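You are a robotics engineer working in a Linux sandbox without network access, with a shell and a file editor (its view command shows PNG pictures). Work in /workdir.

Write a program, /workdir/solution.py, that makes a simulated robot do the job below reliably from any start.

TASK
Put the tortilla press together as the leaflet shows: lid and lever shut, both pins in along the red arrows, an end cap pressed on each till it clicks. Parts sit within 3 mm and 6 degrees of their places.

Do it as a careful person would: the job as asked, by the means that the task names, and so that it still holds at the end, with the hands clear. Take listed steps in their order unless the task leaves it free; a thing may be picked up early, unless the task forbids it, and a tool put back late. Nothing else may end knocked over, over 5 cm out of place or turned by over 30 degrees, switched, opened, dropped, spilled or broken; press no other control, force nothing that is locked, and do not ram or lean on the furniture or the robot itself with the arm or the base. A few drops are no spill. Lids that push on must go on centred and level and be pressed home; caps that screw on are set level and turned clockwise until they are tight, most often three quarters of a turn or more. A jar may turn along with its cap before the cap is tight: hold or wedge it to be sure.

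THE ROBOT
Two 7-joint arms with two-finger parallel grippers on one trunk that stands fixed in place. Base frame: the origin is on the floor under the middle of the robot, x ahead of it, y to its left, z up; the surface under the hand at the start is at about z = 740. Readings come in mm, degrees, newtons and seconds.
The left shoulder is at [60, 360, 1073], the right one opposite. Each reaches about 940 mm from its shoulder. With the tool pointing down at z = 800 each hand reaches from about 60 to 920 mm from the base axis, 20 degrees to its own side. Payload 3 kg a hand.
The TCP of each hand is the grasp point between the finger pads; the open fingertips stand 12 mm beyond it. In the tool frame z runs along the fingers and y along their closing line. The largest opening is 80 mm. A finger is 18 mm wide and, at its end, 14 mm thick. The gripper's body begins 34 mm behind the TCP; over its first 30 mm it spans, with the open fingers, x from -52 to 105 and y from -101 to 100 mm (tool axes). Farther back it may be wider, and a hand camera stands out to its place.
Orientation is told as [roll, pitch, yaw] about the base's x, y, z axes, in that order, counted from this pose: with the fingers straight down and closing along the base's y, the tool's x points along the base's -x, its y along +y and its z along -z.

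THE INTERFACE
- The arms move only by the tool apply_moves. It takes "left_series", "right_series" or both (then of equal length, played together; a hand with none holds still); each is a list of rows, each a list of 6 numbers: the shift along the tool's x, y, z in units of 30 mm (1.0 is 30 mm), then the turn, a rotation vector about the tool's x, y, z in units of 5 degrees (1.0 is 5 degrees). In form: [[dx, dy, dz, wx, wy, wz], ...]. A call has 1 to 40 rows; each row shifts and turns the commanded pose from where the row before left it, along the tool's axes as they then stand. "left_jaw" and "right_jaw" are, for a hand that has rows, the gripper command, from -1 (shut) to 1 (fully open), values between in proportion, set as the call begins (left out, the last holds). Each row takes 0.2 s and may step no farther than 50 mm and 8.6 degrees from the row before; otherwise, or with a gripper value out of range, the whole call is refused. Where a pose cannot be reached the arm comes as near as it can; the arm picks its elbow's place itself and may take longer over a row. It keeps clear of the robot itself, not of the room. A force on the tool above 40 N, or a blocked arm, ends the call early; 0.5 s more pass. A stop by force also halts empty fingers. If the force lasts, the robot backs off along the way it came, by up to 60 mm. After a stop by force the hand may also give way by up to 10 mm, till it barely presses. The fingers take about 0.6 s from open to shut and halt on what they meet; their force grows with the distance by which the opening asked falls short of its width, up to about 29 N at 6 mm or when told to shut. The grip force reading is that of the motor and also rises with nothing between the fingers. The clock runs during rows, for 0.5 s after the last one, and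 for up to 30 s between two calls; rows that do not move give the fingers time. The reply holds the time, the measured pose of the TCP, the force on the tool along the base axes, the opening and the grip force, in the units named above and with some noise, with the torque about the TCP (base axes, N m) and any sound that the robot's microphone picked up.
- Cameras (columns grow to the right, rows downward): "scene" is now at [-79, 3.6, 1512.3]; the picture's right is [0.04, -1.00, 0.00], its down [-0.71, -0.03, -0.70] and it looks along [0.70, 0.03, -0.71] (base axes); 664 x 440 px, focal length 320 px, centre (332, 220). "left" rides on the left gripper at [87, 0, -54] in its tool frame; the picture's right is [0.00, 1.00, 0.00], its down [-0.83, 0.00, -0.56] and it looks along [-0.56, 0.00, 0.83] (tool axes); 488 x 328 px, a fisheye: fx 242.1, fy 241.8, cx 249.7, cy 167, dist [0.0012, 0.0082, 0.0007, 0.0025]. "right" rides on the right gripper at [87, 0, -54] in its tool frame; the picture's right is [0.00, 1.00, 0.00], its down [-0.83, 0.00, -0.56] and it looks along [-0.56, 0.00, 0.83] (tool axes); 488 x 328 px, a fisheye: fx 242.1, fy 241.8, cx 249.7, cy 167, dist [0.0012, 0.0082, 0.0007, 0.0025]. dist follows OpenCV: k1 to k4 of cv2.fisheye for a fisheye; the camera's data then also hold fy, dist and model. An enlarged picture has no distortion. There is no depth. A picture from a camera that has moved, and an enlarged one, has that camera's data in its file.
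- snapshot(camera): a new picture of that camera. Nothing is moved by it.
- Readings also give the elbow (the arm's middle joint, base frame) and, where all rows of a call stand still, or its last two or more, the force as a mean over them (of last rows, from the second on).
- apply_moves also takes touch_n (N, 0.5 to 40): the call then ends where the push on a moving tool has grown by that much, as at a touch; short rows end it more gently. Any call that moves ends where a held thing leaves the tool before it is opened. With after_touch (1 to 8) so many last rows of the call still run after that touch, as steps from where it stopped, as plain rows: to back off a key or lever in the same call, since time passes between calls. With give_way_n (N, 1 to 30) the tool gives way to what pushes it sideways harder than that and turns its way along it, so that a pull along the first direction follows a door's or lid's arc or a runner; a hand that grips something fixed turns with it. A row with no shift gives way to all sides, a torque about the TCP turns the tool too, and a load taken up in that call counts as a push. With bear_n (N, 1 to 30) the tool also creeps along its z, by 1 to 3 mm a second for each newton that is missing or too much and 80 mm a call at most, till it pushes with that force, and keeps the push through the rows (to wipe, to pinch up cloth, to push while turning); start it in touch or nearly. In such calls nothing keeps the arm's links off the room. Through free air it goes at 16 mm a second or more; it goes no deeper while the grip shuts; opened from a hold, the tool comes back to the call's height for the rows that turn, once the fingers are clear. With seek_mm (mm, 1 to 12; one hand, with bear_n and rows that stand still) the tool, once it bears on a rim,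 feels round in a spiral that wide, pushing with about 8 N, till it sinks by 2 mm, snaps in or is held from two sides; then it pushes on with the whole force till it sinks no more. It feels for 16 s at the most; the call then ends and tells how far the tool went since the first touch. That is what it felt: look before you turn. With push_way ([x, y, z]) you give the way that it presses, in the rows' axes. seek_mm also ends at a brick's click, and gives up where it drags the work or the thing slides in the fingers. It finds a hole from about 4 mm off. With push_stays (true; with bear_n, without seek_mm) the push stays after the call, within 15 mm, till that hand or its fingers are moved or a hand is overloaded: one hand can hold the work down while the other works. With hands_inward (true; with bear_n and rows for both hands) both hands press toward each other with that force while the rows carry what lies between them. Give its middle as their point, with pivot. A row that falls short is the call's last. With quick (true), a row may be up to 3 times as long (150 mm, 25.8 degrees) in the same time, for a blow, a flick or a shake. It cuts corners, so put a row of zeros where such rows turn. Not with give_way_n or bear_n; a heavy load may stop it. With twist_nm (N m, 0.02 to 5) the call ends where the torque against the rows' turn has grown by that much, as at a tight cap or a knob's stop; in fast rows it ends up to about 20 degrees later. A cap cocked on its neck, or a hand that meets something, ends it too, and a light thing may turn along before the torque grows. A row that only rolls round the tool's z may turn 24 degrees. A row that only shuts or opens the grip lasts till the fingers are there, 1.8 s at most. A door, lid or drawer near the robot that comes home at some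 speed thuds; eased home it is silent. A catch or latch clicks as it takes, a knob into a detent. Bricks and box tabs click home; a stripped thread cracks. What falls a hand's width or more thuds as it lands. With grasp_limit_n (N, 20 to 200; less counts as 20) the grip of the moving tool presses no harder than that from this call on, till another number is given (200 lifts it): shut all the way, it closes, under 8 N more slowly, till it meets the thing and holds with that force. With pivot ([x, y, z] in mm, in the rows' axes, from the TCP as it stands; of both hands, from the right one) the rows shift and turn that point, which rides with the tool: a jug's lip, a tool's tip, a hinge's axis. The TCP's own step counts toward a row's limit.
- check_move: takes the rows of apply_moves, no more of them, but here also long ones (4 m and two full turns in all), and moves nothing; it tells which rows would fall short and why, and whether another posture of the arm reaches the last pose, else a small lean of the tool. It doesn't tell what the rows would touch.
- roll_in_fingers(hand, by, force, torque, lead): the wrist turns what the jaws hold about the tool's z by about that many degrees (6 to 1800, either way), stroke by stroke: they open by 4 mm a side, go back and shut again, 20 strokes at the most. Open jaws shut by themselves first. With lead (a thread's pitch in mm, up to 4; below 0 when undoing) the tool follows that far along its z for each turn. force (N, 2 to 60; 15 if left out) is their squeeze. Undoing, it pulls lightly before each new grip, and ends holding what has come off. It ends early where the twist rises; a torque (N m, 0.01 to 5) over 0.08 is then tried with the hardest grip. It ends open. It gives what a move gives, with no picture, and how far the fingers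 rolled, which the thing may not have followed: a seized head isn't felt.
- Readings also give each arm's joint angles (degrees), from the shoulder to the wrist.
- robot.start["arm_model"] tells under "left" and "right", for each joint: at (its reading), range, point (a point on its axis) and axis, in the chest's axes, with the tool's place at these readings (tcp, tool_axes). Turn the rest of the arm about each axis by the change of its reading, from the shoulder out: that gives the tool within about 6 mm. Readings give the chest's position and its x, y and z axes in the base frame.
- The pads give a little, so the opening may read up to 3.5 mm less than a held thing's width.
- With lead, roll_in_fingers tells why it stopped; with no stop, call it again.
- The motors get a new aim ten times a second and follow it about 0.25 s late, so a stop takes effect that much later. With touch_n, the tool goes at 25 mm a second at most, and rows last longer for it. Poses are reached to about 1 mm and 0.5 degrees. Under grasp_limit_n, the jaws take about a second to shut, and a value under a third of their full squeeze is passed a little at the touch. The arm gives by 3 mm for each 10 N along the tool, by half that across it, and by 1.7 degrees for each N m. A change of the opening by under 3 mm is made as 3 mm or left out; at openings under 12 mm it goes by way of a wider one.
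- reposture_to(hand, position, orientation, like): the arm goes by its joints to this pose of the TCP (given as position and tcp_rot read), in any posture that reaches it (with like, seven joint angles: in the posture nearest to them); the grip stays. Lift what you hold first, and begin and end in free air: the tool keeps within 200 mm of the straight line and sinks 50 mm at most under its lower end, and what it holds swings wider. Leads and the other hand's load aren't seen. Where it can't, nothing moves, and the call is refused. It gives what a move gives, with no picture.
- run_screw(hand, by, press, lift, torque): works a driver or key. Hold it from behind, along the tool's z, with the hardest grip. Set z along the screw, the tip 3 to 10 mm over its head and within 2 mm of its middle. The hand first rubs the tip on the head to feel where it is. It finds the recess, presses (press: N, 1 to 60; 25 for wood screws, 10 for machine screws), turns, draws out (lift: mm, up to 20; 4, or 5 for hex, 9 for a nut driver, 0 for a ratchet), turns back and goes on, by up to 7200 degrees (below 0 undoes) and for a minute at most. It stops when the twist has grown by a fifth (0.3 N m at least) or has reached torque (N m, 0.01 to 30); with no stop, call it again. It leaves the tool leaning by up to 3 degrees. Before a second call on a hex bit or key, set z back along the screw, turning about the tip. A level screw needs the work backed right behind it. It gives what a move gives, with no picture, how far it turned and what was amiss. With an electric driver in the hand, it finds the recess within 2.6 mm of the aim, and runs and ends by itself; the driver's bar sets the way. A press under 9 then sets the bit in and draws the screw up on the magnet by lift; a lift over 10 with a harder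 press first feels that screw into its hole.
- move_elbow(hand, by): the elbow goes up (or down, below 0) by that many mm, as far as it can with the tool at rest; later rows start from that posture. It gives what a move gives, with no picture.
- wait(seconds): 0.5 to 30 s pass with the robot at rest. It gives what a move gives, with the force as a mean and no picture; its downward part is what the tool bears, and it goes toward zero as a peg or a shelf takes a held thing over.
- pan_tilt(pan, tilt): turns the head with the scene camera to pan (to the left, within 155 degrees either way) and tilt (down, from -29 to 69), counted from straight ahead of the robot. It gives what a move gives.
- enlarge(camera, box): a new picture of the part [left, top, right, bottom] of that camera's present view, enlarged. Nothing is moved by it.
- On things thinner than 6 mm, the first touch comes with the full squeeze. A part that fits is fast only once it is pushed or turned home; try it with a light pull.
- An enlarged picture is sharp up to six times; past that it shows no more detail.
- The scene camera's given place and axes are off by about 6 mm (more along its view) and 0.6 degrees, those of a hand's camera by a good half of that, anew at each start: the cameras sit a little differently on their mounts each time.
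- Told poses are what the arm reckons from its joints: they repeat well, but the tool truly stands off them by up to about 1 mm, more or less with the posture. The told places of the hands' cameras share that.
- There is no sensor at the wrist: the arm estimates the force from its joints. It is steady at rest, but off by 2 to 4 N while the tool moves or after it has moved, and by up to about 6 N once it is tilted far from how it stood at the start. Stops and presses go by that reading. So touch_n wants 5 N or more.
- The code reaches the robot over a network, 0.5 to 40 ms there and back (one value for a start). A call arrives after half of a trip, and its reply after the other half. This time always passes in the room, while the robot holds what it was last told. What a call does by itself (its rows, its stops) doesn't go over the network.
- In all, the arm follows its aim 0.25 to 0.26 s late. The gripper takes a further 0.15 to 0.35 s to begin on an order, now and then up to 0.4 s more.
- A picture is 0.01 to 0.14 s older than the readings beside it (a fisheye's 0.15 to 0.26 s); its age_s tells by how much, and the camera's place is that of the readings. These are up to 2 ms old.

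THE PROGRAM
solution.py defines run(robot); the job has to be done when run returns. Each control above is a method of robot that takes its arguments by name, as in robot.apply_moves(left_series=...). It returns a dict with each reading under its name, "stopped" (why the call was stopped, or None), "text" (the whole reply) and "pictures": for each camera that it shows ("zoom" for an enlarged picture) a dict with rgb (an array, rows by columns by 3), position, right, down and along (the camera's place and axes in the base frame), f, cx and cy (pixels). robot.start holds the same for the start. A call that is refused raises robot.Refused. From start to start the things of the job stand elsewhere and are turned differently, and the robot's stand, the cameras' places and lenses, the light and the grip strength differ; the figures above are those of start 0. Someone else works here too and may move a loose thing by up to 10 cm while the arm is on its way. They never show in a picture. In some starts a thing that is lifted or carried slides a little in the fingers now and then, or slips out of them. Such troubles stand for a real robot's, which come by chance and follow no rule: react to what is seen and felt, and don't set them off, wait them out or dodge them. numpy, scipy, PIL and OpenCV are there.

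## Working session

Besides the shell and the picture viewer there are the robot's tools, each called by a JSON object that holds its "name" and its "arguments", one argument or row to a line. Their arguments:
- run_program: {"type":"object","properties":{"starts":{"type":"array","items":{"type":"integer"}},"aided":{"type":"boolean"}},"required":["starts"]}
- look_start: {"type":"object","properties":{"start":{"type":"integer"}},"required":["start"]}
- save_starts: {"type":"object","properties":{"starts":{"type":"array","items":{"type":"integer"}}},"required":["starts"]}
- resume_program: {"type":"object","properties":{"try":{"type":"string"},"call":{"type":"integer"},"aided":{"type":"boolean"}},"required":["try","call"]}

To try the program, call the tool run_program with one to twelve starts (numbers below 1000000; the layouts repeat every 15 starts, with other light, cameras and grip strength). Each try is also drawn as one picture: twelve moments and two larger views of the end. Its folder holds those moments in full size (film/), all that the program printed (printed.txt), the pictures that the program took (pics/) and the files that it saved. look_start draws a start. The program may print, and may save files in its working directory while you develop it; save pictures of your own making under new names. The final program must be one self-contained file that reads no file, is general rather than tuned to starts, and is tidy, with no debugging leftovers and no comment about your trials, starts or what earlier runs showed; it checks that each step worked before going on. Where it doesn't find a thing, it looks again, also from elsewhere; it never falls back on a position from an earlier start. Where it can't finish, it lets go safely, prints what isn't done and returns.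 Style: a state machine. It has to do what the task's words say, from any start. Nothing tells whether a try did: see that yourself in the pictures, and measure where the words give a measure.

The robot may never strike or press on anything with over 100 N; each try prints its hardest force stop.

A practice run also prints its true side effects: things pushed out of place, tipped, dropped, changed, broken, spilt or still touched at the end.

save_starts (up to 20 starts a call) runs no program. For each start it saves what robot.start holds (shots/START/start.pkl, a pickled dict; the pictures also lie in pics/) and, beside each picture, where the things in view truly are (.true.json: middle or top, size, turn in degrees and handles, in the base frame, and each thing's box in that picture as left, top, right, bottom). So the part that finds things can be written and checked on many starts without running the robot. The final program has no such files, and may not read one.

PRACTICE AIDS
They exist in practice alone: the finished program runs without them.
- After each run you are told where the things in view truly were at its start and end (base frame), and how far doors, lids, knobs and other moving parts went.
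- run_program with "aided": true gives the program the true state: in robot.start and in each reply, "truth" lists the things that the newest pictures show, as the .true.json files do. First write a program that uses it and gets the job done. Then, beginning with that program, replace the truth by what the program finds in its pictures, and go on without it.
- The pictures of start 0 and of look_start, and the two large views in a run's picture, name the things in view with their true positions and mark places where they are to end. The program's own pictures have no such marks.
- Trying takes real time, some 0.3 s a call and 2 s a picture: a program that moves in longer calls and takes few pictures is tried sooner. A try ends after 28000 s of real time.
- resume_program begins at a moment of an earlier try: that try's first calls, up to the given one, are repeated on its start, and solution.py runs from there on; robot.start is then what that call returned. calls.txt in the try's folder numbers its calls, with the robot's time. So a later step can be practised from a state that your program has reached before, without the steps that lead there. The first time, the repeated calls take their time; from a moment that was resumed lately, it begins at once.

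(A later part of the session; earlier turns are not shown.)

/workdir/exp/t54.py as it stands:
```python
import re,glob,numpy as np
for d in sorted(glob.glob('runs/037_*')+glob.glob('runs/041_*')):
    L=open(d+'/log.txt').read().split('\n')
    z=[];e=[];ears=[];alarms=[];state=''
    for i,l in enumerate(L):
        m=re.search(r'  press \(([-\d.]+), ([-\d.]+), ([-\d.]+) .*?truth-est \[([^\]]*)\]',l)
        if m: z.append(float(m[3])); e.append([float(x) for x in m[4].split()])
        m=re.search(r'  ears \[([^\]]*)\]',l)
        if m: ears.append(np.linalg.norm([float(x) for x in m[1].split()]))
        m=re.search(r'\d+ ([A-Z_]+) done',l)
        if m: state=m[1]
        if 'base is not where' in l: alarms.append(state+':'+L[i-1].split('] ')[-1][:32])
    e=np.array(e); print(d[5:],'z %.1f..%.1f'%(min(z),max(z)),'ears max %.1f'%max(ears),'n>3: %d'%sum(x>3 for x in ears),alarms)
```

{"name": "run_program", "arguments": {
  "starts": [114,115,116,117,118,119,120,121,122,123,124,125],
  "aided": true
}}

```text
start 114: the program ran to its end; ended at 1460 s after 916 calls; force stops 2, the hardest at 40 N; side effects: none; picture: runs/043_start114/film.png
truly, at the start (base frame, mm): press base middle [696.0, 95.0, 776.0], turned -59.0 degrees; press lid middle [772.0, 374.0, 753.0], turned 137.0 degrees; press lever middle [874.0, -268.0, 762.0], turned 13.0 degrees; hinge pin middle [668.0, -92.0, 770.0], turned -6.0 degrees; hinge pin middle [737.0, -99.0, 770.0], turned -6.0 degrees; end cap middle [591.0, 343.0, 769.0], turned 176.0 degrees; end cap middle [587.0, 283.0, 769.0], turned 176.0 degrees; cap rest middle [590.0, 313.0, 751.0], turned -94.0 degrees; pin rest middle [702.0, -98.0, 755.0], turned -96.0 degrees
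truly, at the end (base frame, mm): press base middle [790.0, 94.0, 776.0], turned -101.0 degrees; press lid middle [805.0, 92.0, 781.0], turned -101.0 degrees; press lever middle [792.0, 95.0, 808.0], turned -101.0 degrees; hinge pin middle [693.0, 113.0, 800.0], turned -11.0 degrees; hinge pin middle [887.0, 76.0, 782.0], turned -11.0 degrees; end cap middle [699.0, 145.0, 800.0], turned 169.0 degrees; end cap middle [893.0, 109.0, 782.0], turned -10.0 degrees; cap rest middle [589.0, 313.0, 751.0], turned -94.0 degrees
Setback: injected in set_down after feel deep.
Setback: injected in insert_pin after look.
Setback: injected in insert_pin after look deep.
Setback: the pin has to be taken anew.
Setback: the right arm was stopped: stopped in row 1 (right hand): the force on the tool passed its limit at 40 N (the readings are from after the stop); the commanded pose is now the measured one.
Setback: injected in insert_pin after feel deep.
Setback: injected in insert_pin after look deep.
Setback: injected in put_aside after feel.
Setback: the pin has to be taken anew.
Setback: injected in fetch after feel.
The lid lies 1.0 mm and the lever 0.6 mm off the middle.
The press is put together.

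start 115: the program ran to its end; ended at 986 s after 642 calls; force stops 0; side effects: none; picture: runs/043_start115/film.png
truly, at the start (base frame, mm): press base middle [727.0, 59.0, 776.0], turned 88.0 degrees; press lid middle [811.0, 302.0, 753.0], turned -87.0 degrees; press lever middle [712.0, -249.0, 762.0], turned -82.0 degrees; hinge pin middle [654.0, -121.0, 770.0], turned 9.0 degrees; hinge pin middle [723.0, -110.0, 770.0], turned 9.0 degrees; end cap middle [650.0, 334.0, 769.0], turned 161.0 degrees; end cap middle [631.0, 277.0, 769.0], turned 161.0 degrees; cap rest middle [642.0, 305.0, 751.0], turned -109.0 degrees; pin rest middle [689.0, -118.0, 755.0], turned -81.0 degrees; lever rest middle [718.0, -280.0, 751.0], turned -64.0 degrees
truly, at the end (base frame, mm): press base middle [666.0, 77.0, 776.0], turned -110.0 degrees; press lid middle [681.0, 72.0, 781.0], turned -110.0 degrees; press lever middle [667.0, 78.0, 808.0], turned -110.0 degrees; hinge pin middle [573.0, 111.0, 800.0], turned -20.0 degrees; hinge pin middle [759.0, 43.0, 782.0], turned 160.0 degrees; end cap middle [584.0, 142.0, 800.0], turned 160.0 degrees; end cap middle [770.0, 74.0, 782.0], turned 160.0 degrees; cap rest middle [642.0, 305.0, 751.0], turned -109.0 degrees
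Setback: injected in fetch after feel.
Setback: the lid slipped out of the left hand.
Setback: injected in insert_pin after feel.
Setback: injected in put_cap after feel deep.
The lid lies 0.5 mm and the lever 0.9 mm off the middle.
The press is put together.

start 116: the program ran to its end; ended at 1516 s after 948 calls; force stops 1, the hardest at 40 N; side effects: none; picture: runs/043_start116/film.png
truly, at the start (base frame, mm): press base middle [724.0, 103.0, 776.0], turned -101.0 degrees; press lid middle [791.0, 362.0, 753.0], turned 93.0 degrees; press lever middle [789.0, -313.0, 765.0], turned -13.0 degrees; hinge pin middle [712.0, -98.0, 770.0], turned -8.0 degrees; hinge pin middle [782.0, -108.0, 770.0], turned -8.0 degrees; end cap middle [589.0, 351.0, 769.0], turned -178.0 degrees; end cap middle [591.0, 291.0, 769.0], turned -178.0 degrees; pin rest middle [746.0, -105.0, 755.0], turned -98.0 degrees; cap rest middle [591.0, 321.0, 751.0], turned -88.0 degrees; lever rest middle [783.0, -266.0, 751.0], turned -64.0 degrees
truly, at the end (base frame, mm): press base middle [627.0, 94.0, 776.0], turned -110.0 degrees; press lid middle [642.0, 89.0, 781.0], turned -111.0 degrees; press lever middle [628.0, 94.0, 808.0], turned -110.0 degrees; hinge pin middle [534.0, 129.0, 800.0], turned -20.0 degrees; hinge pin middle [720.0, 60.0, 782.0], turned -20.0 degrees; end cap middle [546.0, 160.0, 800.0], turned 159.0 degrees; end cap middle [731.0, 91.0, 782.0], turned 160.0 degrees; cap rest middle [591.0, 321.0, 751.0], turned -88.0 degrees; yellow tin middle [650.0, -780.0, 749.0], turned -84.0 degrees
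Setback: injected in insert_pin after look deep.
Setback: injected in insert_pin after feel deep.
Setback: the pin has to be taken anew.
Setback: injected in insert_pin after look deep.
Setback: injected in insert_pin after look deep.
Setback: the pin has to be taken anew.
Setback: the pin of the lid is not in its seat.
Setback: injected in insert_pin after feel deep.
Setback: injected in insert_pin after feel deep.
Setback: the pin has to be taken anew.
Setback: the pin of the lid is not in its seat.
Setback: injected in insert_pin after look deep.
The lid lies 0.4 mm and the lever 0.1 mm off the middle.
The press is put together.

start 117: the program ran to its end; ended at 1362 s after 835 calls; force stops 1, the hardest at 40 N; side effects: none; picture: runs/043_start117/film.png
truly, at the start (base frame, mm): press base middle [699.0, 27.0, 776.0], turned 136.0 degrees; press lid middle [826.0, 324.0, 753.0], turned 122.0 degrees; press lever middle [919.0, -179.0, 756.0], turned 20.0 degrees; hinge pin middle [711.0, -190.0, 770.0], turned 1.0 degrees; hinge pin middle [781.0, -189.0, 770.0], turned 1.0 degrees; end cap middle [631.0, 291.0, 769.0], turned 176.0 degrees; end cap middle [627.0, 232.0, 769.0], turned 176.0 degrees; cap rest middle [629.0, 261.0, 751.0], turned -94.0 degrees; pin rest middle [746.0, -192.0, 755.0], turned -89.0 degrees; lever rest middle [800.0, -312.0, 751.0], turned -92.0 degrees
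truly, at the end (base frame, mm): press base middle [664.0, 77.0, 776.0], turned -111.0 degrees; press lid middle [678.0, 72.0, 781.0], turned -111.0 degrees; press lever middle [665.0, 76.0, 808.0], turned -111.0 degrees; hinge pin middle [571.0, 113.0, 800.0], turned -21.0 degrees; hinge pin middle [756.0, 42.0, 782.0], turned -21.0 degrees; end cap middle [583.0, 144.0, 800.0], turned 159.0 degrees; end cap middle [768.0, 73.0, 782.0], turned -20.0 degrees; cap rest middle [629.0, 262.0, 751.0], turned -93.0 degrees; blue salsa cup middle [369.0, 820.0, 763.0], turned 90.0 degrees
Setback: injected in set_down after feel deep.
Setback: injected in insert_pin after look deep.
Setback: injected in insert_pin after look.
Setback: the pin has to be taken anew.
Setback: injected in push_pin after feel.
Setback: the lever had to be laid down elsewhere first.
Setback: injected in insert_pin after feel deep.
Setback: injected in insert_pin after feel deep.
Setback: the pin has to be taken anew.
Setback: injected in fetch after feel.
The lid lies 0.1 mm and the lever 0.9 mm off the middle.
The press is put together.

start 118: the program ran to its end; ended at 1603 s after 1020 calls; force stops 0; side effects: none; picture: runs/043_start118/film.png
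truly, at the start (base frame, mm): press base middle [756.0, 116.0, 776.0], turned 91.0 degrees; press lid middle [792.0, 332.0, 753.0], turned -120.0 degrees; press lever middle [746.0, -267.0, 762.0], turned 58.0 degrees; hinge pin middle [724.0, -33.0, 770.0], turned -25.0 degrees; hinge pin middle [787.0, -63.0, 770.0], turned -25.0 degrees; end cap middle [589.0, 347.0, 769.0], turned -161.0 degrees; end cap middle [609.0, 290.0, 769.0], turned -161.0 degrees; cap rest middle [600.0, 319.0, 751.0], turned -71.0 degrees; lever rest middle [716.0, -220.0, 751.0], turned -63.0 degrees; pin rest middle [754.0, -50.0, 755.0], turned -115.0 degrees
truly, at the end (base frame, mm): press base middle [608.0, 25.0, 776.0], turned -59.0 degrees; press lid middle [621.0, 33.0, 781.0], turned -59.0 degrees; press lever middle [609.0, 25.0, 808.0], turned -59.0 degrees; hinge pin middle [523.0, -26.0, 800.0], turned -148.0 degrees; hinge pin middle [693.0, 76.0, 782.0], turned 31.0 degrees; end cap middle [506.0, 2.0, 800.0], turned -149.0 degrees; end cap middle [676.0, 104.0, 782.0], turned -149.0 degrees; cap rest middle [598.0, 318.0, 751.0], turned -70.0 degrees; yellow tin middle [650.0, -730.0, 749.0], turned -84.0 degrees
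Setback: the lid had to be laid down elsewhere first.
Setback: the base is not where it was seen.
Setback: injected in fetch after feel.
Setback: injected in insert_pin after feel deep.
Setback: injected in insert_pin after look deep.
Setback: the pin has to be taken anew.
Setback: injected in insert_pin after look deep.
Setback: injected in insert_pin after feel deep.
Setback: the pin has to be taken anew.
Setback: injected in put_cap after feel deep.
Setback: injected in fetch after feel.
Setback: the cap could not be lined up.
The lid lies 0.9 mm and the lever 0.1 mm off the middle.
The press is put together.

start 119: the program ran to its end; ended at 1538 s after 955 calls; force stops 3, the hardest at 40 N; side effects: none; picture: runs/043_start119/film.png
truly, at the start (base frame, mm): press base middle [777.0, 219.0, 776.0], turned -67.0 degrees; press lid middle [786.0, 519.0, 753.0], turned 163.0 degrees; press lever middle [728.0, -235.0, 762.0], turned -152.0 degrees; hinge pin middle [720.0, 36.0, 770.0], turned -2.0 degrees; hinge pin middle [790.0, 34.0, 770.0], turned -2.0 degrees; end cap middle [583.0, 310.0, 769.0], turned 165.0 degrees; end cap middle [567.0, 252.0, 769.0], turned 165.0 degrees; cap rest middle [576.0, 281.0, 751.0], turned -105.0 degrees; lever rest middle [803.0, -174.0, 751.0], turned -70.0 degrees; pin rest middle [754.0, 33.0, 755.0], turned -92.0 degrees
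truly, at the end (base frame, mm): press base middle [628.0, 132.0, 776.0], turned -100.0 degrees; press lid middle [644.0, 129.0, 781.0], turned -100.0 degrees; press lever middle [630.0, 132.0, 808.0], turned -100.0 degrees; hinge pin middle [726.0, 114.0, 782.0], turned -10.0 degrees; hinge pin middle [531.0, 149.0, 800.0], turned 170.0 degrees; end cap middle [537.0, 182.0, 800.0], turned 170.0 degrees; end cap middle [732.0, 147.0, 782.0], turned -10.0 degrees; cap rest middle [574.0, 281.0, 751.0], turned -105.0 degrees; yellow tin middle [650.0, -730.0, 749.0], turned -84.0 degrees
Setback: injected in fetch after feel.
Setback: injected in insert_pin after feel deep.
Setback: injected in insert_pin after feel deep.
Setback: the pin has to be taken anew.
Setback: injected in insert_pin after look deep.
Setback: injected in insert_pin after feel deep.
Setback: the right arm was stopped: stopped in row 1 (right hand): the force on the tool passed its limit at 40 N (the readings are from after the stop); the commanded pose is now the measured one.
Setback: injected in insert_pin after look deep.
Setback: injected in put_cap after feel deep.
Setback: the right arm was stopped: stopped in row 1 (right hand): the force on the tool passed its limit at 40 N (the readings are from after the stop); the commanded pose is now the measured one.
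The lid lies 0.1 mm and the lever 0.0 mm off the middle.
The press is put together.

start 120: the program ran to its end; ended at 1448 s after 914 calls; force stops 0; side effects: none; picture: runs/043_start120/film.png
truly, at the start (base frame, mm): press base middle [773.0, 83.0, 776.0], turned -74.0 degrees; press lid middle [771.0, 356.0, 753.0], turned -139.0 degrees; press lever middle [582.0, -324.0, 756.0], turned -156.0 degrees; hinge pin middle [781.0, -113.0, 770.0], turned 17.0 degrees; hinge pin middle [847.0, -92.0, 770.0], turned 17.0 degrees; end cap middle [574.0, 327.0, 769.0], turned 169.0 degrees; end cap middle [563.0, 269.0, 769.0], turned 169.0 degrees; cap rest middle [569.0, 298.0, 751.0], turned -101.0 degrees; lever rest middle [667.0, -282.0, 751.0], turned -123.0 degrees; pin rest middle [814.0, -105.0, 755.0], turned -73.0 degrees
truly, at the end (base frame, mm): press base middle [718.0, 165.0, 776.0], turned -101.0 degrees; press lid middle [734.0, 161.0, 781.0], turned -101.0 degrees; press lever middle [720.0, 164.0, 808.0], turned -102.0 degrees; hinge pin middle [621.0, 184.0, 800.0], turned -11.0 degrees; hinge pin middle [816.0, 145.0, 782.0], turned -11.0 degrees; end cap middle [628.0, 216.0, 800.0], turned 169.0 degrees; end cap middle [822.0, 177.0, 782.0], turned 169.0 degrees; cap rest middle [569.0, 298.0, 751.0], turned -101.0 degrees; lever rest middle [667.0, -281.0, 751.0], turned -123.0 degrees
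Setback: injected in ferry after feel.
Setback: the lid had to be laid down elsewhere first.
Setback: injected in insert_pin after feel deep.
Setback: injected in insert_pin after look deep.
Setback: the pin has to be taken anew.
Setback: injected in fetch after feel.
Setback: injected in insert_pin after feel deep.
Setback: injected in insert_pin after feel deep.
Setback: the pin has to be taken anew.
Setback: injected in insert_pin after feel deep.
The lid lies 0.2 mm and the lever 0.6 mm off the middle.
The press is put together.

start 121: the program ran to its end; ended at 1448 s after 910 calls; force stops 0; side effects: none; picture: runs/043_start121/film.png
truly, at the start (base frame, mm): press base middle [695.0, 23.0, 776.0], turned 93.0 degrees; press lid middle [830.0, 322.0, 753.0], turned 38.0 degrees; press lever middle [839.0, -282.0, 762.0], turned 115.0 degrees; hinge pin middle [739.0, -151.0, 770.0], turned -3.0 degrees; hinge pin middle [809.0, -155.0, 770.0], turned -3.0 degrees; end cap middle [649.0, 369.0, 769.0], turned 159.0 degrees; end cap middle [627.0, 313.0, 769.0], turned 159.0 degrees; cap rest middle [639.0, 340.0, 751.0], turned -111.0 degrees; lever rest middle [742.0, -270.0, 751.0], turned -98.0 degrees; pin rest middle [774.0, -155.0, 755.0], turned -93.0 degrees
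truly, at the end (base frame, mm): press base middle [664.0, 170.0, 776.0], turned -120.0 degrees; press lid middle [677.0, 163.0, 781.0], turned -120.0 degrees; press lever middle [666.0, 171.0, 808.0], turned -120.0 degrees; hinge pin middle [579.0, 220.0, 800.0], turned -30.0 degrees; hinge pin middle [750.0, 120.0, 782.0], turned -31.0 degrees; end cap middle [595.0, 249.0, 800.0], turned 150.0 degrees; end cap middle [766.0, 149.0, 782.0], turned 151.0 degrees; cap rest middle [639.0, 340.0, 751.0], turned -111.0 degrees
Setback: injected in fetch after look.
Setback: injected in fetch after feel.
Setback: injected in insert_pin after feel deep.
Setback: injected in insert_pin after feel deep.
Setback: the pin has to be taken anew.
Setback: injected in insert_pin after look deep.
Setback: injected in insert_pin after feel deep.
Setback: the pin has to be taken anew.
Setback: injected in insert_pin after feel deep.
Setback: the lever had to be laid down elsewhere first.
The lid lies 0.1 mm and the lever 0.6 mm off the middle.
The press is put together.

start 122: the program ran to its end; ended at 1902 s after 1174 calls; force stops 5, the hardest at 40 N; side effects: none; picture: runs/043_start122/film.png
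truly, at the start (base frame, mm): press base middle [727.0, 147.0, 776.0], turned 0.0 degrees; press lid middle [764.0, 426.0, 753.0], turned 88.0 degrees; press lever middle [678.0, -259.0, 760.0], turned 104.0 degrees; hinge pin middle [610.0, -33.0, 770.0], turned -2.0 degrees; hinge pin middle [680.0, -35.0, 770.0], turned -2.0 degrees; end cap middle [596.0, 389.0, 769.0], turned 164.0 degrees; end cap middle [579.0, 332.0, 769.0], turned 164.0 degrees; cap rest middle [588.0, 360.0, 751.0], turned -106.0 degrees; lever rest middle [663.0, -199.0, 751.0], turned -109.0 degrees; pin rest middle [644.0, -36.0, 755.0], turned -92.0 degrees
truly, at the end (base frame, mm): press base middle [629.0, 186.0, 776.0], turned -100.0 degrees; press lid middle [644.0, 185.0, 781.0], turned -100.0 degrees; press lever middle [630.0, 187.0, 808.0], turned -100.0 degrees; hinge pin middle [727.0, 170.0, 782.0], turned -10.0 degrees; hinge pin middle [531.0, 204.0, 800.0], turned -10.0 degrees; end cap middle [537.0, 236.0, 800.0], turned 170.0 degrees; end cap middle [732.0, 202.0, 782.0], turned 170.0 degrees; cap rest middle [588.0, 360.0, 751.0], turned -106.0 degrees; yellow tin middle [650.0, -730.0, 749.0], turned -84.0 degrees
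Setback: the lid is 0.6 mm out, 2.5 mm aside and 0.5 degrees off.
Setback: the lid slipped out of the left hand.
Setback: injected in insert_pin after feel deep.
Setback: injected in insert_pin after feel deep.
Setback: the pin has to be taken anew.
Setback: injected in insert_pin after look deep.
Setback: injected in insert_pin after feel deep.
Setback: the pin has to be taken anew.
Setback: the right arm was stopped: stopped in row 1 (right hand): the force on the tool passed its limit at 40 N (the readings are from after the stop); the commanded pose is now the measured one.
Setback: the right arm was stopped: stopped in row 1 (right hand): the force on the tool passed its limit at 40 N (the readings are from after the stop); the commanded pose is now the measured one.
Setback: injected in insert_pin after feel deep.
Setback: injected in insert_pin after look deep.
Setback: the pin has to be taken anew.
Setback: injected in uncover after feel.
Setback: the pin had to be laid down elsewhere first.
Setback: the right arm was stopped: stopped in row 1 (right hand): the force on the tool passed its limit at 40 N (the readings are from after the stop); the commanded pose is now the measured one.
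The lid lies 1.2 mm and the lever 0.5 mm off the middle.
The press is put together.

start 123: the program ran to its end; ended at 1422 s after 862 calls; force stops 0; side effects: none; picture: runs/043_start123/film.png
truly, at the start (base frame, mm): press base middle [784.0, 144.0, 776.0], turned -97.0 degrees; press lid middle [809.0, 424.0, 753.0], turned 158.0 degrees; press lever middle [801.0, -328.0, 755.0], turned -37.0 degrees; hinge pin middle [720.0, -69.0, 770.0], turned 2.0 degrees; hinge pin middle [790.0, -66.0, 770.0], turned 2.0 degrees; end cap middle [570.0, 332.0, 769.0], turned 173.0 degrees; end cap middle [562.0, 272.0, 769.0], turned 173.0 degrees; cap rest middle [567.0, 302.0, 751.0], turned -97.0 degrees; lever rest middle [830.0, -312.0, 751.0], turned -113.0 degrees; pin rest middle [754.0, -70.0, 755.0], turned -88.0 degrees
truly, at the end (base frame, mm): press base middle [629.0, 132.0, 776.0], turned -109.0 degrees; press lid middle [644.0, 127.0, 781.0], turned -110.0 degrees; press lever middle [630.0, 132.0, 808.0], turned -109.0 degrees; hinge pin middle [722.0, 100.0, 782.0], turned -19.0 degrees; hinge pin middle [536.0, 165.0, 800.0], turned 161.0 degrees; end cap middle [733.0, 131.0, 782.0], turned -19.0 degrees; end cap middle [546.0, 197.0, 800.0], turned 161.0 degrees; cap rest middle [566.0, 302.0, 751.0], turned -96.0 degrees
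Setback: injected in insert_pin after feel deep.
Setback: injected in put_cap after feel deep.
Setback: injected in put_cap after feel deep.
Setback: the cap has to be taken anew.
Setback: injected in hand_over after feel.
Setback: injected in hand_over after look.
Setback: injected in hand_over after look.
Setback: reposture_to was refused: it found no way there; nothing moved.
Setback: the lever has to be taken anew.
Setback: injected in hand_over after feel.
The lid lies 0.3 mm and the lever 0.0 mm off the middle.
The press is put together.

start 124: the program ran to its end; ended at 1007 s after 637 calls; force stops 0; side effects: none; picture: runs/043_start124/film.png
truly, at the start (base frame, mm): press base middle [741.0, 70.0, 776.0], turned -94.0 degrees; press lid middle [734.0, 292.0, 753.0], turned -175.0 degrees; press lever middle [654.0, -312.0, 756.0], turned -117.0 degrees; hinge pin middle [701.0, -109.0, 770.0], turned -17.0 degrees; hinge pin middle [768.0, -129.0, 770.0], turned -17.0 degrees; end cap middle [569.0, 359.0, 769.0], turned -173.0 degrees; end cap middle [577.0, 299.0, 769.0], turned -173.0 degrees; cap rest middle [574.0, 329.0, 751.0], turned -82.0 degrees; lever rest middle [710.0, -238.0, 751.0], turned -87.0 degrees; pin rest middle [733.0, -121.0, 755.0], turned -107.0 degrees
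truly, at the end (base frame, mm): press base middle [666.0, 80.0, 776.0], turned -110.0 degrees; press lid middle [681.0, 76.0, 781.0], turned -110.0 degrees; press lever middle [668.0, 81.0, 808.0], turned -110.0 degrees; hinge pin middle [760.0, 47.0, 782.0], turned -20.0 degrees; hinge pin middle [573.0, 114.0, 800.0], turned -20.0 degrees; end cap middle [584.0, 145.0, 800.0], turned 160.0 degrees; end cap middle [771.0, 79.0, 782.0], turned 160.0 degrees; cap rest middle [573.0, 329.0, 751.0], turned -83.0 degrees
Setback: injected in insert_pin after feel deep.
Setback: injected in put_cap after look.
Setback: injected in fetch after feel.
Setback: injected in put_cap after feel.
The lid lies 0.8 mm and the lever 0.7 mm off the middle.
The press is put together.

start 125: the program ran to its end; ended at 1281 s after 792 calls; force stops 1, the hardest at 40 N; side effects: none; picture: runs/043_start125/film.png
truly, at the start (base frame, mm): press base middle [697.0, 47.0, 776.0], turned 86.0 degrees; press lid middle [787.0, 282.0, 753.0], turned 50.0 degrees; press lever middle [830.0, -179.0, 758.0], turned 9.0 degrees; hinge pin middle [653.0, -136.0, 770.0], turned 19.0 degrees; hinge pin middle [720.0, -114.0, 770.0], turned 19.0 degrees; end cap middle [580.0, 319.0, 769.0], turned -179.0 degrees; end cap middle [581.0, 259.0, 769.0], turned -179.0 degrees; cap rest middle [581.0, 289.0, 751.0], turned -89.0 degrees; pin rest middle [687.0, -128.0, 755.0], turned -71.0 degrees; lever rest middle [757.0, -310.0, 751.0], turned -72.0 degrees
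truly, at the end (base frame, mm): press base middle [667.0, 60.0, 776.0], turned -100.0 degrees; press lid middle [682.0, 57.0, 781.0], turned -100.0 degrees; press lever middle [668.0, 60.0, 808.0], turned -100.0 degrees; hinge pin middle [764.0, 43.0, 782.0], turned -10.0 degrees; hinge pin middle [569.0, 78.0, 800.0], turned -10.0 degrees; end cap middle [575.0, 110.0, 800.0], turned -10.0 degrees; end cap middle [770.0, 76.0, 782.0], turned 170.0 degrees; cap rest middle [580.0, 289.0, 751.0], turned -88.0 degrees
Setback: injected in set_down after feel deep.
Setback: injected in insert_pin after look deep.
Setback: injected in insert_pin after look deep.
Setback: the pin has to be taken anew.
Setback: injected in put_cap after feel deep.
Setback: injected in fetch after look.
The lid lies 0.0 mm and the lever 0.4 mm off the middle.
The press is put together.
```

```bash
cd /workdir && for s in 114 116 117 119 122 125; do echo "== $s"; grep -v "fit v\|  at \|  ears\|  press" runs/043_start$s/log.txt | grep -B3 -A1 "passed its limit" | grep -v ">>" | cut -c1-150 | sed 's/^ *[0-9]* //; s/  */ /g' | head -24; done; python3 exp/t54.py | tail -0; grep -h "  camera" runs/043_*/log.txt | awk '{print $3,$(NF-7),$(NF-4)}' | tr '\n' ';'
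```

```text
== 114
 travel left (597.3, 125.8, 960.0 | 180.0, 0.0, 156.4) e [ 0.5 -0.4 1.1]
PUT_ASIDE done 1 call 257 MB 220
 travel right (590.1, -440.0, 798.7 | 179.9, -5.0, -179.7) e [-0. -0.9 0.1]
 ! {'stopped': 'stopped in row 14 (right hand): the force on the tool passed its limit'}
 feel right (590.1, -440.0, 749.7 | 179.9, -5.0, -179.7) touch e [-0.8 0.3 3.3] F [1.9 0.3 0.4]
--
 feel right (591.1, -441.1, 783.7 | -179.8, -4.8, -178.9) e [-0.4 -1.8 -0.5] F [2.37 0.12 1.99]
 feel right (590.5, -441.3, 773.0 | -179.8, -4.8, -179.0) e [ 0.3 -0.1 0.4] F [ 1.36 -1.12 -0.09]
 feel right (588.8, -441.4, 753.1 | -179.8, -4.8, -179.0) e [ 0.3 -0.5 0.5] F [ 2.46 -0.64 1.9 ]
 ! {'stopped': 'stopped in row 1 (right hand): the force on the tool passed its limit '}
RECOVER done 4 call 503 MB 220
== 116
 travel left (577.5, 112.6, 960.0 | 180.0, 0.0, 154.5) e [-1.1 -0.5 0.8]
PUT_ASIDE done 1 call 235 MB 207
 travel right (590.1, -400.0, 799.5 | -179.7, -5.6, -180.0) e [ 1.8 0.1 -0.3]
 ! {'stopped': 'stopped in row 15 (right hand): the force on the tool passed its limit'}
 feel right (590.1, -400.0, 750.5 | -179.7, -5.6, -180.0) touch e [ 0.1 -0.1 2.6] F [-12.6 -0.94 38.71]
== 117
 feel left (767.8, 98.4, 825.6 | -180.0, -0.0, 46.2) e [0.1 0.1 0.5] F [-0.29 -1.74 -0.58]
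 feel left (767.8, 98.4, 805.6 | -180.0, -0.0, 46.2) e [-0.1 0.2 0.2] F [-1.35 -0.22 -1.79]
 jaws left 0 48.0
 ! {'stopped': 'stopped in row 4 (left hand): the force on the tool passed its limit a'}
 jaws left 80 80.0
== 119
PUT_ASIDE done 1 call 370 MB 242
 travel right (590.0, -360.0, 799.8 | 179.9, -5.9, 179.9) e [-0.4 -0.2 -0.2]
 feel right (590.0, -360.0, 750.8 | 179.9, -5.9, 179.9) e [0.7 0.3 2.2] F [-0.61 -0.46 4.32]
 ! {'stopped': 'stopped in row 1 (right hand): the force on the tool passed its limit '}
RECOVER done 1 call 373 MB 242
--
 travel right (598.3, -359.6, 843.3 | -180.0, -4.7, -180.0) e [ 0.3 -0.4 -0.1]
 feel right (593.2, -359.7, 783.4 | 180.0, -4.8, -179.9) e [-0.3 0.2 0.3] F [ 0.14 -1. 2.03]
 feel right (592.6, -359.9, 772.7 | 180.0, -4.7, -179.9) e [-0.1 0.5 -0.4] F [ 1.09 -0.85 1.93]
 ! {'stopped': 'stopped in row 8 (right hand): the force on the tool passed its limit '}
 feel right (590.9, -359.9, 752.8 | 180.0, -4.7, -179.9) touch e [0.5 0.3 0.5] F [-4.12 -0.63 14.81]
 ! {'stopped': 'stopped in row 1 (right hand): the force on the tool passed its limit '}
RECOVER done 4 call 783 MB 242
== 122
 travel left (595.0, 144.5, 959.7 | 180.0, 0.0, 158.1) e [ 0.8 1. -2. ]
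PUT_ASIDE done 1 call 403 MB 242
 travel right (630.8, -320.1, 798.8 | 180.0, -5.1, -179.9) e [-1.4 0.3 -0.5]
 ! {'stopped': 'stopped in row 14 (right hand): the force on the tool passed its limit'}
 feel right (630.8, -320.1, 749.8 | 180.0, -5.1, -179.9) touch e [-0.3 0.4 3.5] F [ 2.1 0.1 -0.9]
--
 feel right (634.9, -319.6, 783.4 | 180.0, -4.7, -179.8) e [0.3 0.1 0.8] F [-0.05 1.35 -0.32]
 feel right (634.3, -319.5, 772.7 | -180.0, -4.7, -179.9) e [-0.3 0.4 0.1] F [0.78 1.43 0.86]
 feel right (632.7, -319.5, 752.7 | -180.0, -4.7, -179.9) e [0. 0.3 0.5] F [-1.78 1.03 2.88]
 ! {'stopped': 'stopped in row 1 (right hand): the force on the tool passed its limit '}
RECOVER done 1 call 493 MB 242
--
 travel right (640.6, -317.8, 843.3 | 179.9, -4.5, 179.5) e [-0.2 0. 0.2]
 feel right (635.7, -317.7, 783.5 | 180.0, -4.6, 179.4) e [-0.1 -0.1 -0.4] F [ 0.85 0.41 -0.89]
 feel right (635.1, -317.7, 772.7 | 180.0, -4.6, 179.3) e [0.8 0.1 0.2] F [ 2.44 1.83 -0.11]
 ! {'stopped': 'stopped in row 8 (right hand): the force on the tool passed its limit '}
 feel right (633.5, -317.7, 752.8 | 180.0, -4.6, 179.3) touch e [-0.2 0.2 0.5] F [-3.98 -0.41 13.28]
 ! {'stopped': 'stopped in row 1 (right hand): the force on the tool passed its limit '}
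RECOVER done 1 call 542 MB 243
--
 feel right (592.5, -359.0, 783.3 | -180.0, -4.6, 180.0) e [-0.2 0. -0.2] F [ 1.32 1.1 -0.17]
 feel right (591.9, -359.0, 772.7 | -180.0, -4.5, 180.0) e [-0.4 0. 0.3] F [ 0.88 0.64 -0.74]
 feel right (590.4, -359.0, 752.7 | -180.0, -4.5, 180.0) e [-0.2 -0.6 0.6] F [ 0.58 -0.42 2.47]
 ! {'stopped': 'stopped in row 1 (right hand): the force on the tool passed its limit '}
== 125
 travel left (598.2, 93.2, 959.9 | 180.0, 0.0, 153.6) e [ 0. -0.1 1.7]
PUT_ASIDE done 1 call 283 MB 219
 travel right (588.1, -440.0, 799.5 | -179.8, -3.6, -179.9) e [0.2 1. 0.2]
 ! {'stopped': 'stopped in row 14 (right hand): the force on the tool passed its limit'}
 feel right (588.1, -440.0, 750.5 | -179.8, -3.6, -179.9) touch e [-0.2 -1.3 2.4] F [-0.5 -0.3 -0.2]
left 0.9981 740.0;right 1.0016 740.0;left 0.9996 740.0;right 0.9930 740.0;left 0.9942 740.0;right 0.9982 740.0;left 1.0012 740.0;right 0.9956 740.0;left 0.9957 740.0;right 0.9980 740.0;left 0.9977 740.0;right 1.0017 740.0;left 0.9999 740.0;right 1.0028 740.0;left 1.0017 740.0;right 1.0012 740.0;left 0.9949 740.0;right 1.0061 740.0;left 0.9958 740.0;right 0.9921 739.9;left 0.9978 740.0;right 1.0035 740.0;left 0.9955 740.0;right 0.9976 740.0;Exception ignored on flushing sys.stdout:
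BrokenPipeError: [Errno 32] Broken pipe
```

```bash
cd /workdir && grep -v "fit v\|  at \|  ears\|  press" runs/043_start123/log.txt | grep -B12 -A22 "reposture_to was refused" | cut -c1-150 | sed 's/^ *[0-9]* //; s/  */ /g'; echo; grep -v "  jaws\|stopped'" runs/043_start118/log.txt | grep -B22 "could not be lined up" | cut -c1-150 | sed 's/^ *[0-9]* //; s/  */ /g'; sed -i "s#glob.glob('runs/037_\*')+glob.glob('runs/041_\*')#glob.glob('runs/%s_*'%__import__('sys').argv[1])#" exp/t54.py; python3 exp/t54.py 043
```

```text
 feel right (789.2, -338.6, 763.4 | -178.0, -0.5, -104.8) e [-0.5 -0. -0. ] F [-0.26 -0.08 3.3 ]
 jaws right 0 13.6
 feel right (788.8, -339.2, 788.4 | -177.7, -0.8, -104.7) e [0.1 0.4 0.7] F [-0.27 -0.31 -1.64]
 travel right (590.7, -5.0, 929.9 | -134.7, -0.2, -0.0) e [-0.2 -0.2 -0.2]
 load (0.5, -1.0, 0.4 | -0.4, -1.9, 0.0) lever truth-est [ 1.9 0.5 -1. ] basez 740.6
 jaws left 44 44.0
 travel left (529.8, 84.9, 1005.3 | -133.2, -0.1, 179.8) e [ 0.9 0.9 -1. ]
>> Setback: injected in hand_over after look.
RECOVER done 3 call 566 MB 210
 jaws left 54.0 54.0
 feel left (530.9, 129.6, 1045.9 | -133.3, -0.4, -179.8) e [-0.2 0.3 0.3] F [-0.13 -0.99 -3.52]
SURVEY done 3 call 568 MB 210
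>> Setback: reposture_to was refused: it found no way there; nothing moved.
RECOVER done 3 call 571 MB 210
SURVEY done 3 call 571 MB 210
 reposture right 947.3 [-1.930e+01 -1.600e+01 -3.000e-01 1.393e+02 -1.000e-01 5.670e+01
-1.970e+01]
CALIBRATE done 3 call 580 MB 210
RESUME done 3 call 580 MB 210
 travel left (558.3, 161.1, 960.0 | 180.0, 0.0, 158.2) e [ 0.2 0.3 -1. ]
PUT_ASIDE done 3 call 583 MB 210
 travel right (646.7, -392.5, 805.5 | -178.1, -0.0, 150.4) e [-0.4 -1.1 -0. ]
 ! {'stopped': 'stopped in row 14 (right hand): the force on the tool changed by as mu'}
 feel right (646.7, -392.5, 756.5 | -178.1, -0.0, 150.4) touch e [ 0.8 -0.3 2.6] F [0.4 0.8 3.1]
 jaws right 28 27.6
>> Setback: the lever has to be taken anew.
PLAN done 3 call 588 MB 210
FETCH done 3 call 588 MB 210
 travel right (572.7, 84.3, 960.6 | -180.0, 0.0, -139.1) e [ 0.6 -0.4 0.8]
 travel right (588.2, -401.1, 928.7 | -180.0, 0.0, 175.6) e [ 1.6 -0.7 -1. ]
 travel right (629.3, -469.9, 928.7 | -180.0, 0.0, -113.8) e [-0. 0.8 -0.2]
HAND_OVER done 3 call 598 MB 210
 jaws right 28 27.6
 travel right (644.5, -396.6, 848.8 | 177.7, 0.9, 150.3) e [-0.5 -0.1 0.2]
 feel right (647.6, -393.1, 788.9 | -179.8, 0.6, 150.2) e [ 0.2 0.6 -0.2] F [-0.98 -0.4 1.98]

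 fit v[152] BASE 0.83 95mm d(0.3,0.0)
 ears [ 0. -0.6 0.2]
 fit v[153] CAP 0.86
 load (-0.2, 1.6, -0.0 | -3.8, -0.2, 0.1) cap truth-est [-0.9 0.7 0.5] basez 740.5
 fit v[153] BASE 0.78 131mm d(0.5,0.0)
 ears [-0.3 -0.9 0. ]
 fit v[154] CAP 0.91
 load (-0.2, -0.2, 0.9 | -0.4, -0.2, -0.1) cap truth-est [-0.2 -0.4 -0.4] basez 740.3
 fit v[154] BASE 0.82 98mm d(0.5,0.0)
 ears [ 0. -0.6 0.3]
 fit v[155] CAP 0.86
 load (-0.2, 1.6, -0.1 | -3.9, -0.2, 0.1) cap truth-est [-1.4 0.7 1. ] basez 740.6
 fit v[155] BASE 0.79 119mm d(0.7,0.0)
 ears [-0.3 -0.8 -0.2]
 fit v[156] CAP 0.90
 load (-0.2, -0.2, 0.8 | -0.4, -0.2, -0.2) cap truth-est [-0.4 -0.8 -0.5] basez 740.1
 fit v[156] BASE 0.81 85mm d(0.6,0.0)
 ears [-0.1 -0.8 0.3]
 fit v[157] CAP 0.87
 load (-0.2, 1.4, -0.1 | -4.1, -0.2, 0.1) cap truth-est [-0.8 0.7 0.9] basez 740.6
 fit v[157] BASE 0.79 120mm d(0.4,0.0)
 ears [-0.2 -0.8 -0.1]
>> Setback: the cap could not be lined up.
043_start114 z 739.1..740.9 ears max 1.7 n>3: 0 []
043_start115 z 739.2..740.6 ears max 2.5 n>3: 0 []
043_start116 z 739.0..740.6 ears max 1.7 n>3: 0 []
043_start117 z 739.2..740.4 ears max 1.8 n>3: 0 []
043_start118 z 739.6..740.8 ears max 1.8 n>3: 0 ['FETCH:BASE 0.21 1617mm d(2.0,0.3)']
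043_start119 z 739.5..740.9 ears max 1.9 n>3: 0 []
043_start120 z 739.1..740.7 ears max 1.5 n>3: 0 []
043_start121 z 739.2..740.6 ears max 1.5 n>3: 0 []
043_start122 z 739.5..740.6 ears max 1.6 n>3: 0 []
043_start123 z 739.3..740.9 ears max 1.7 n>3: 0 []
043_start124 z 739.4..740.5 ears max 1.8 n>3: 0 []
043_start125 z 739.2..740.8 ears max 1.7 n>3: 0 []
```

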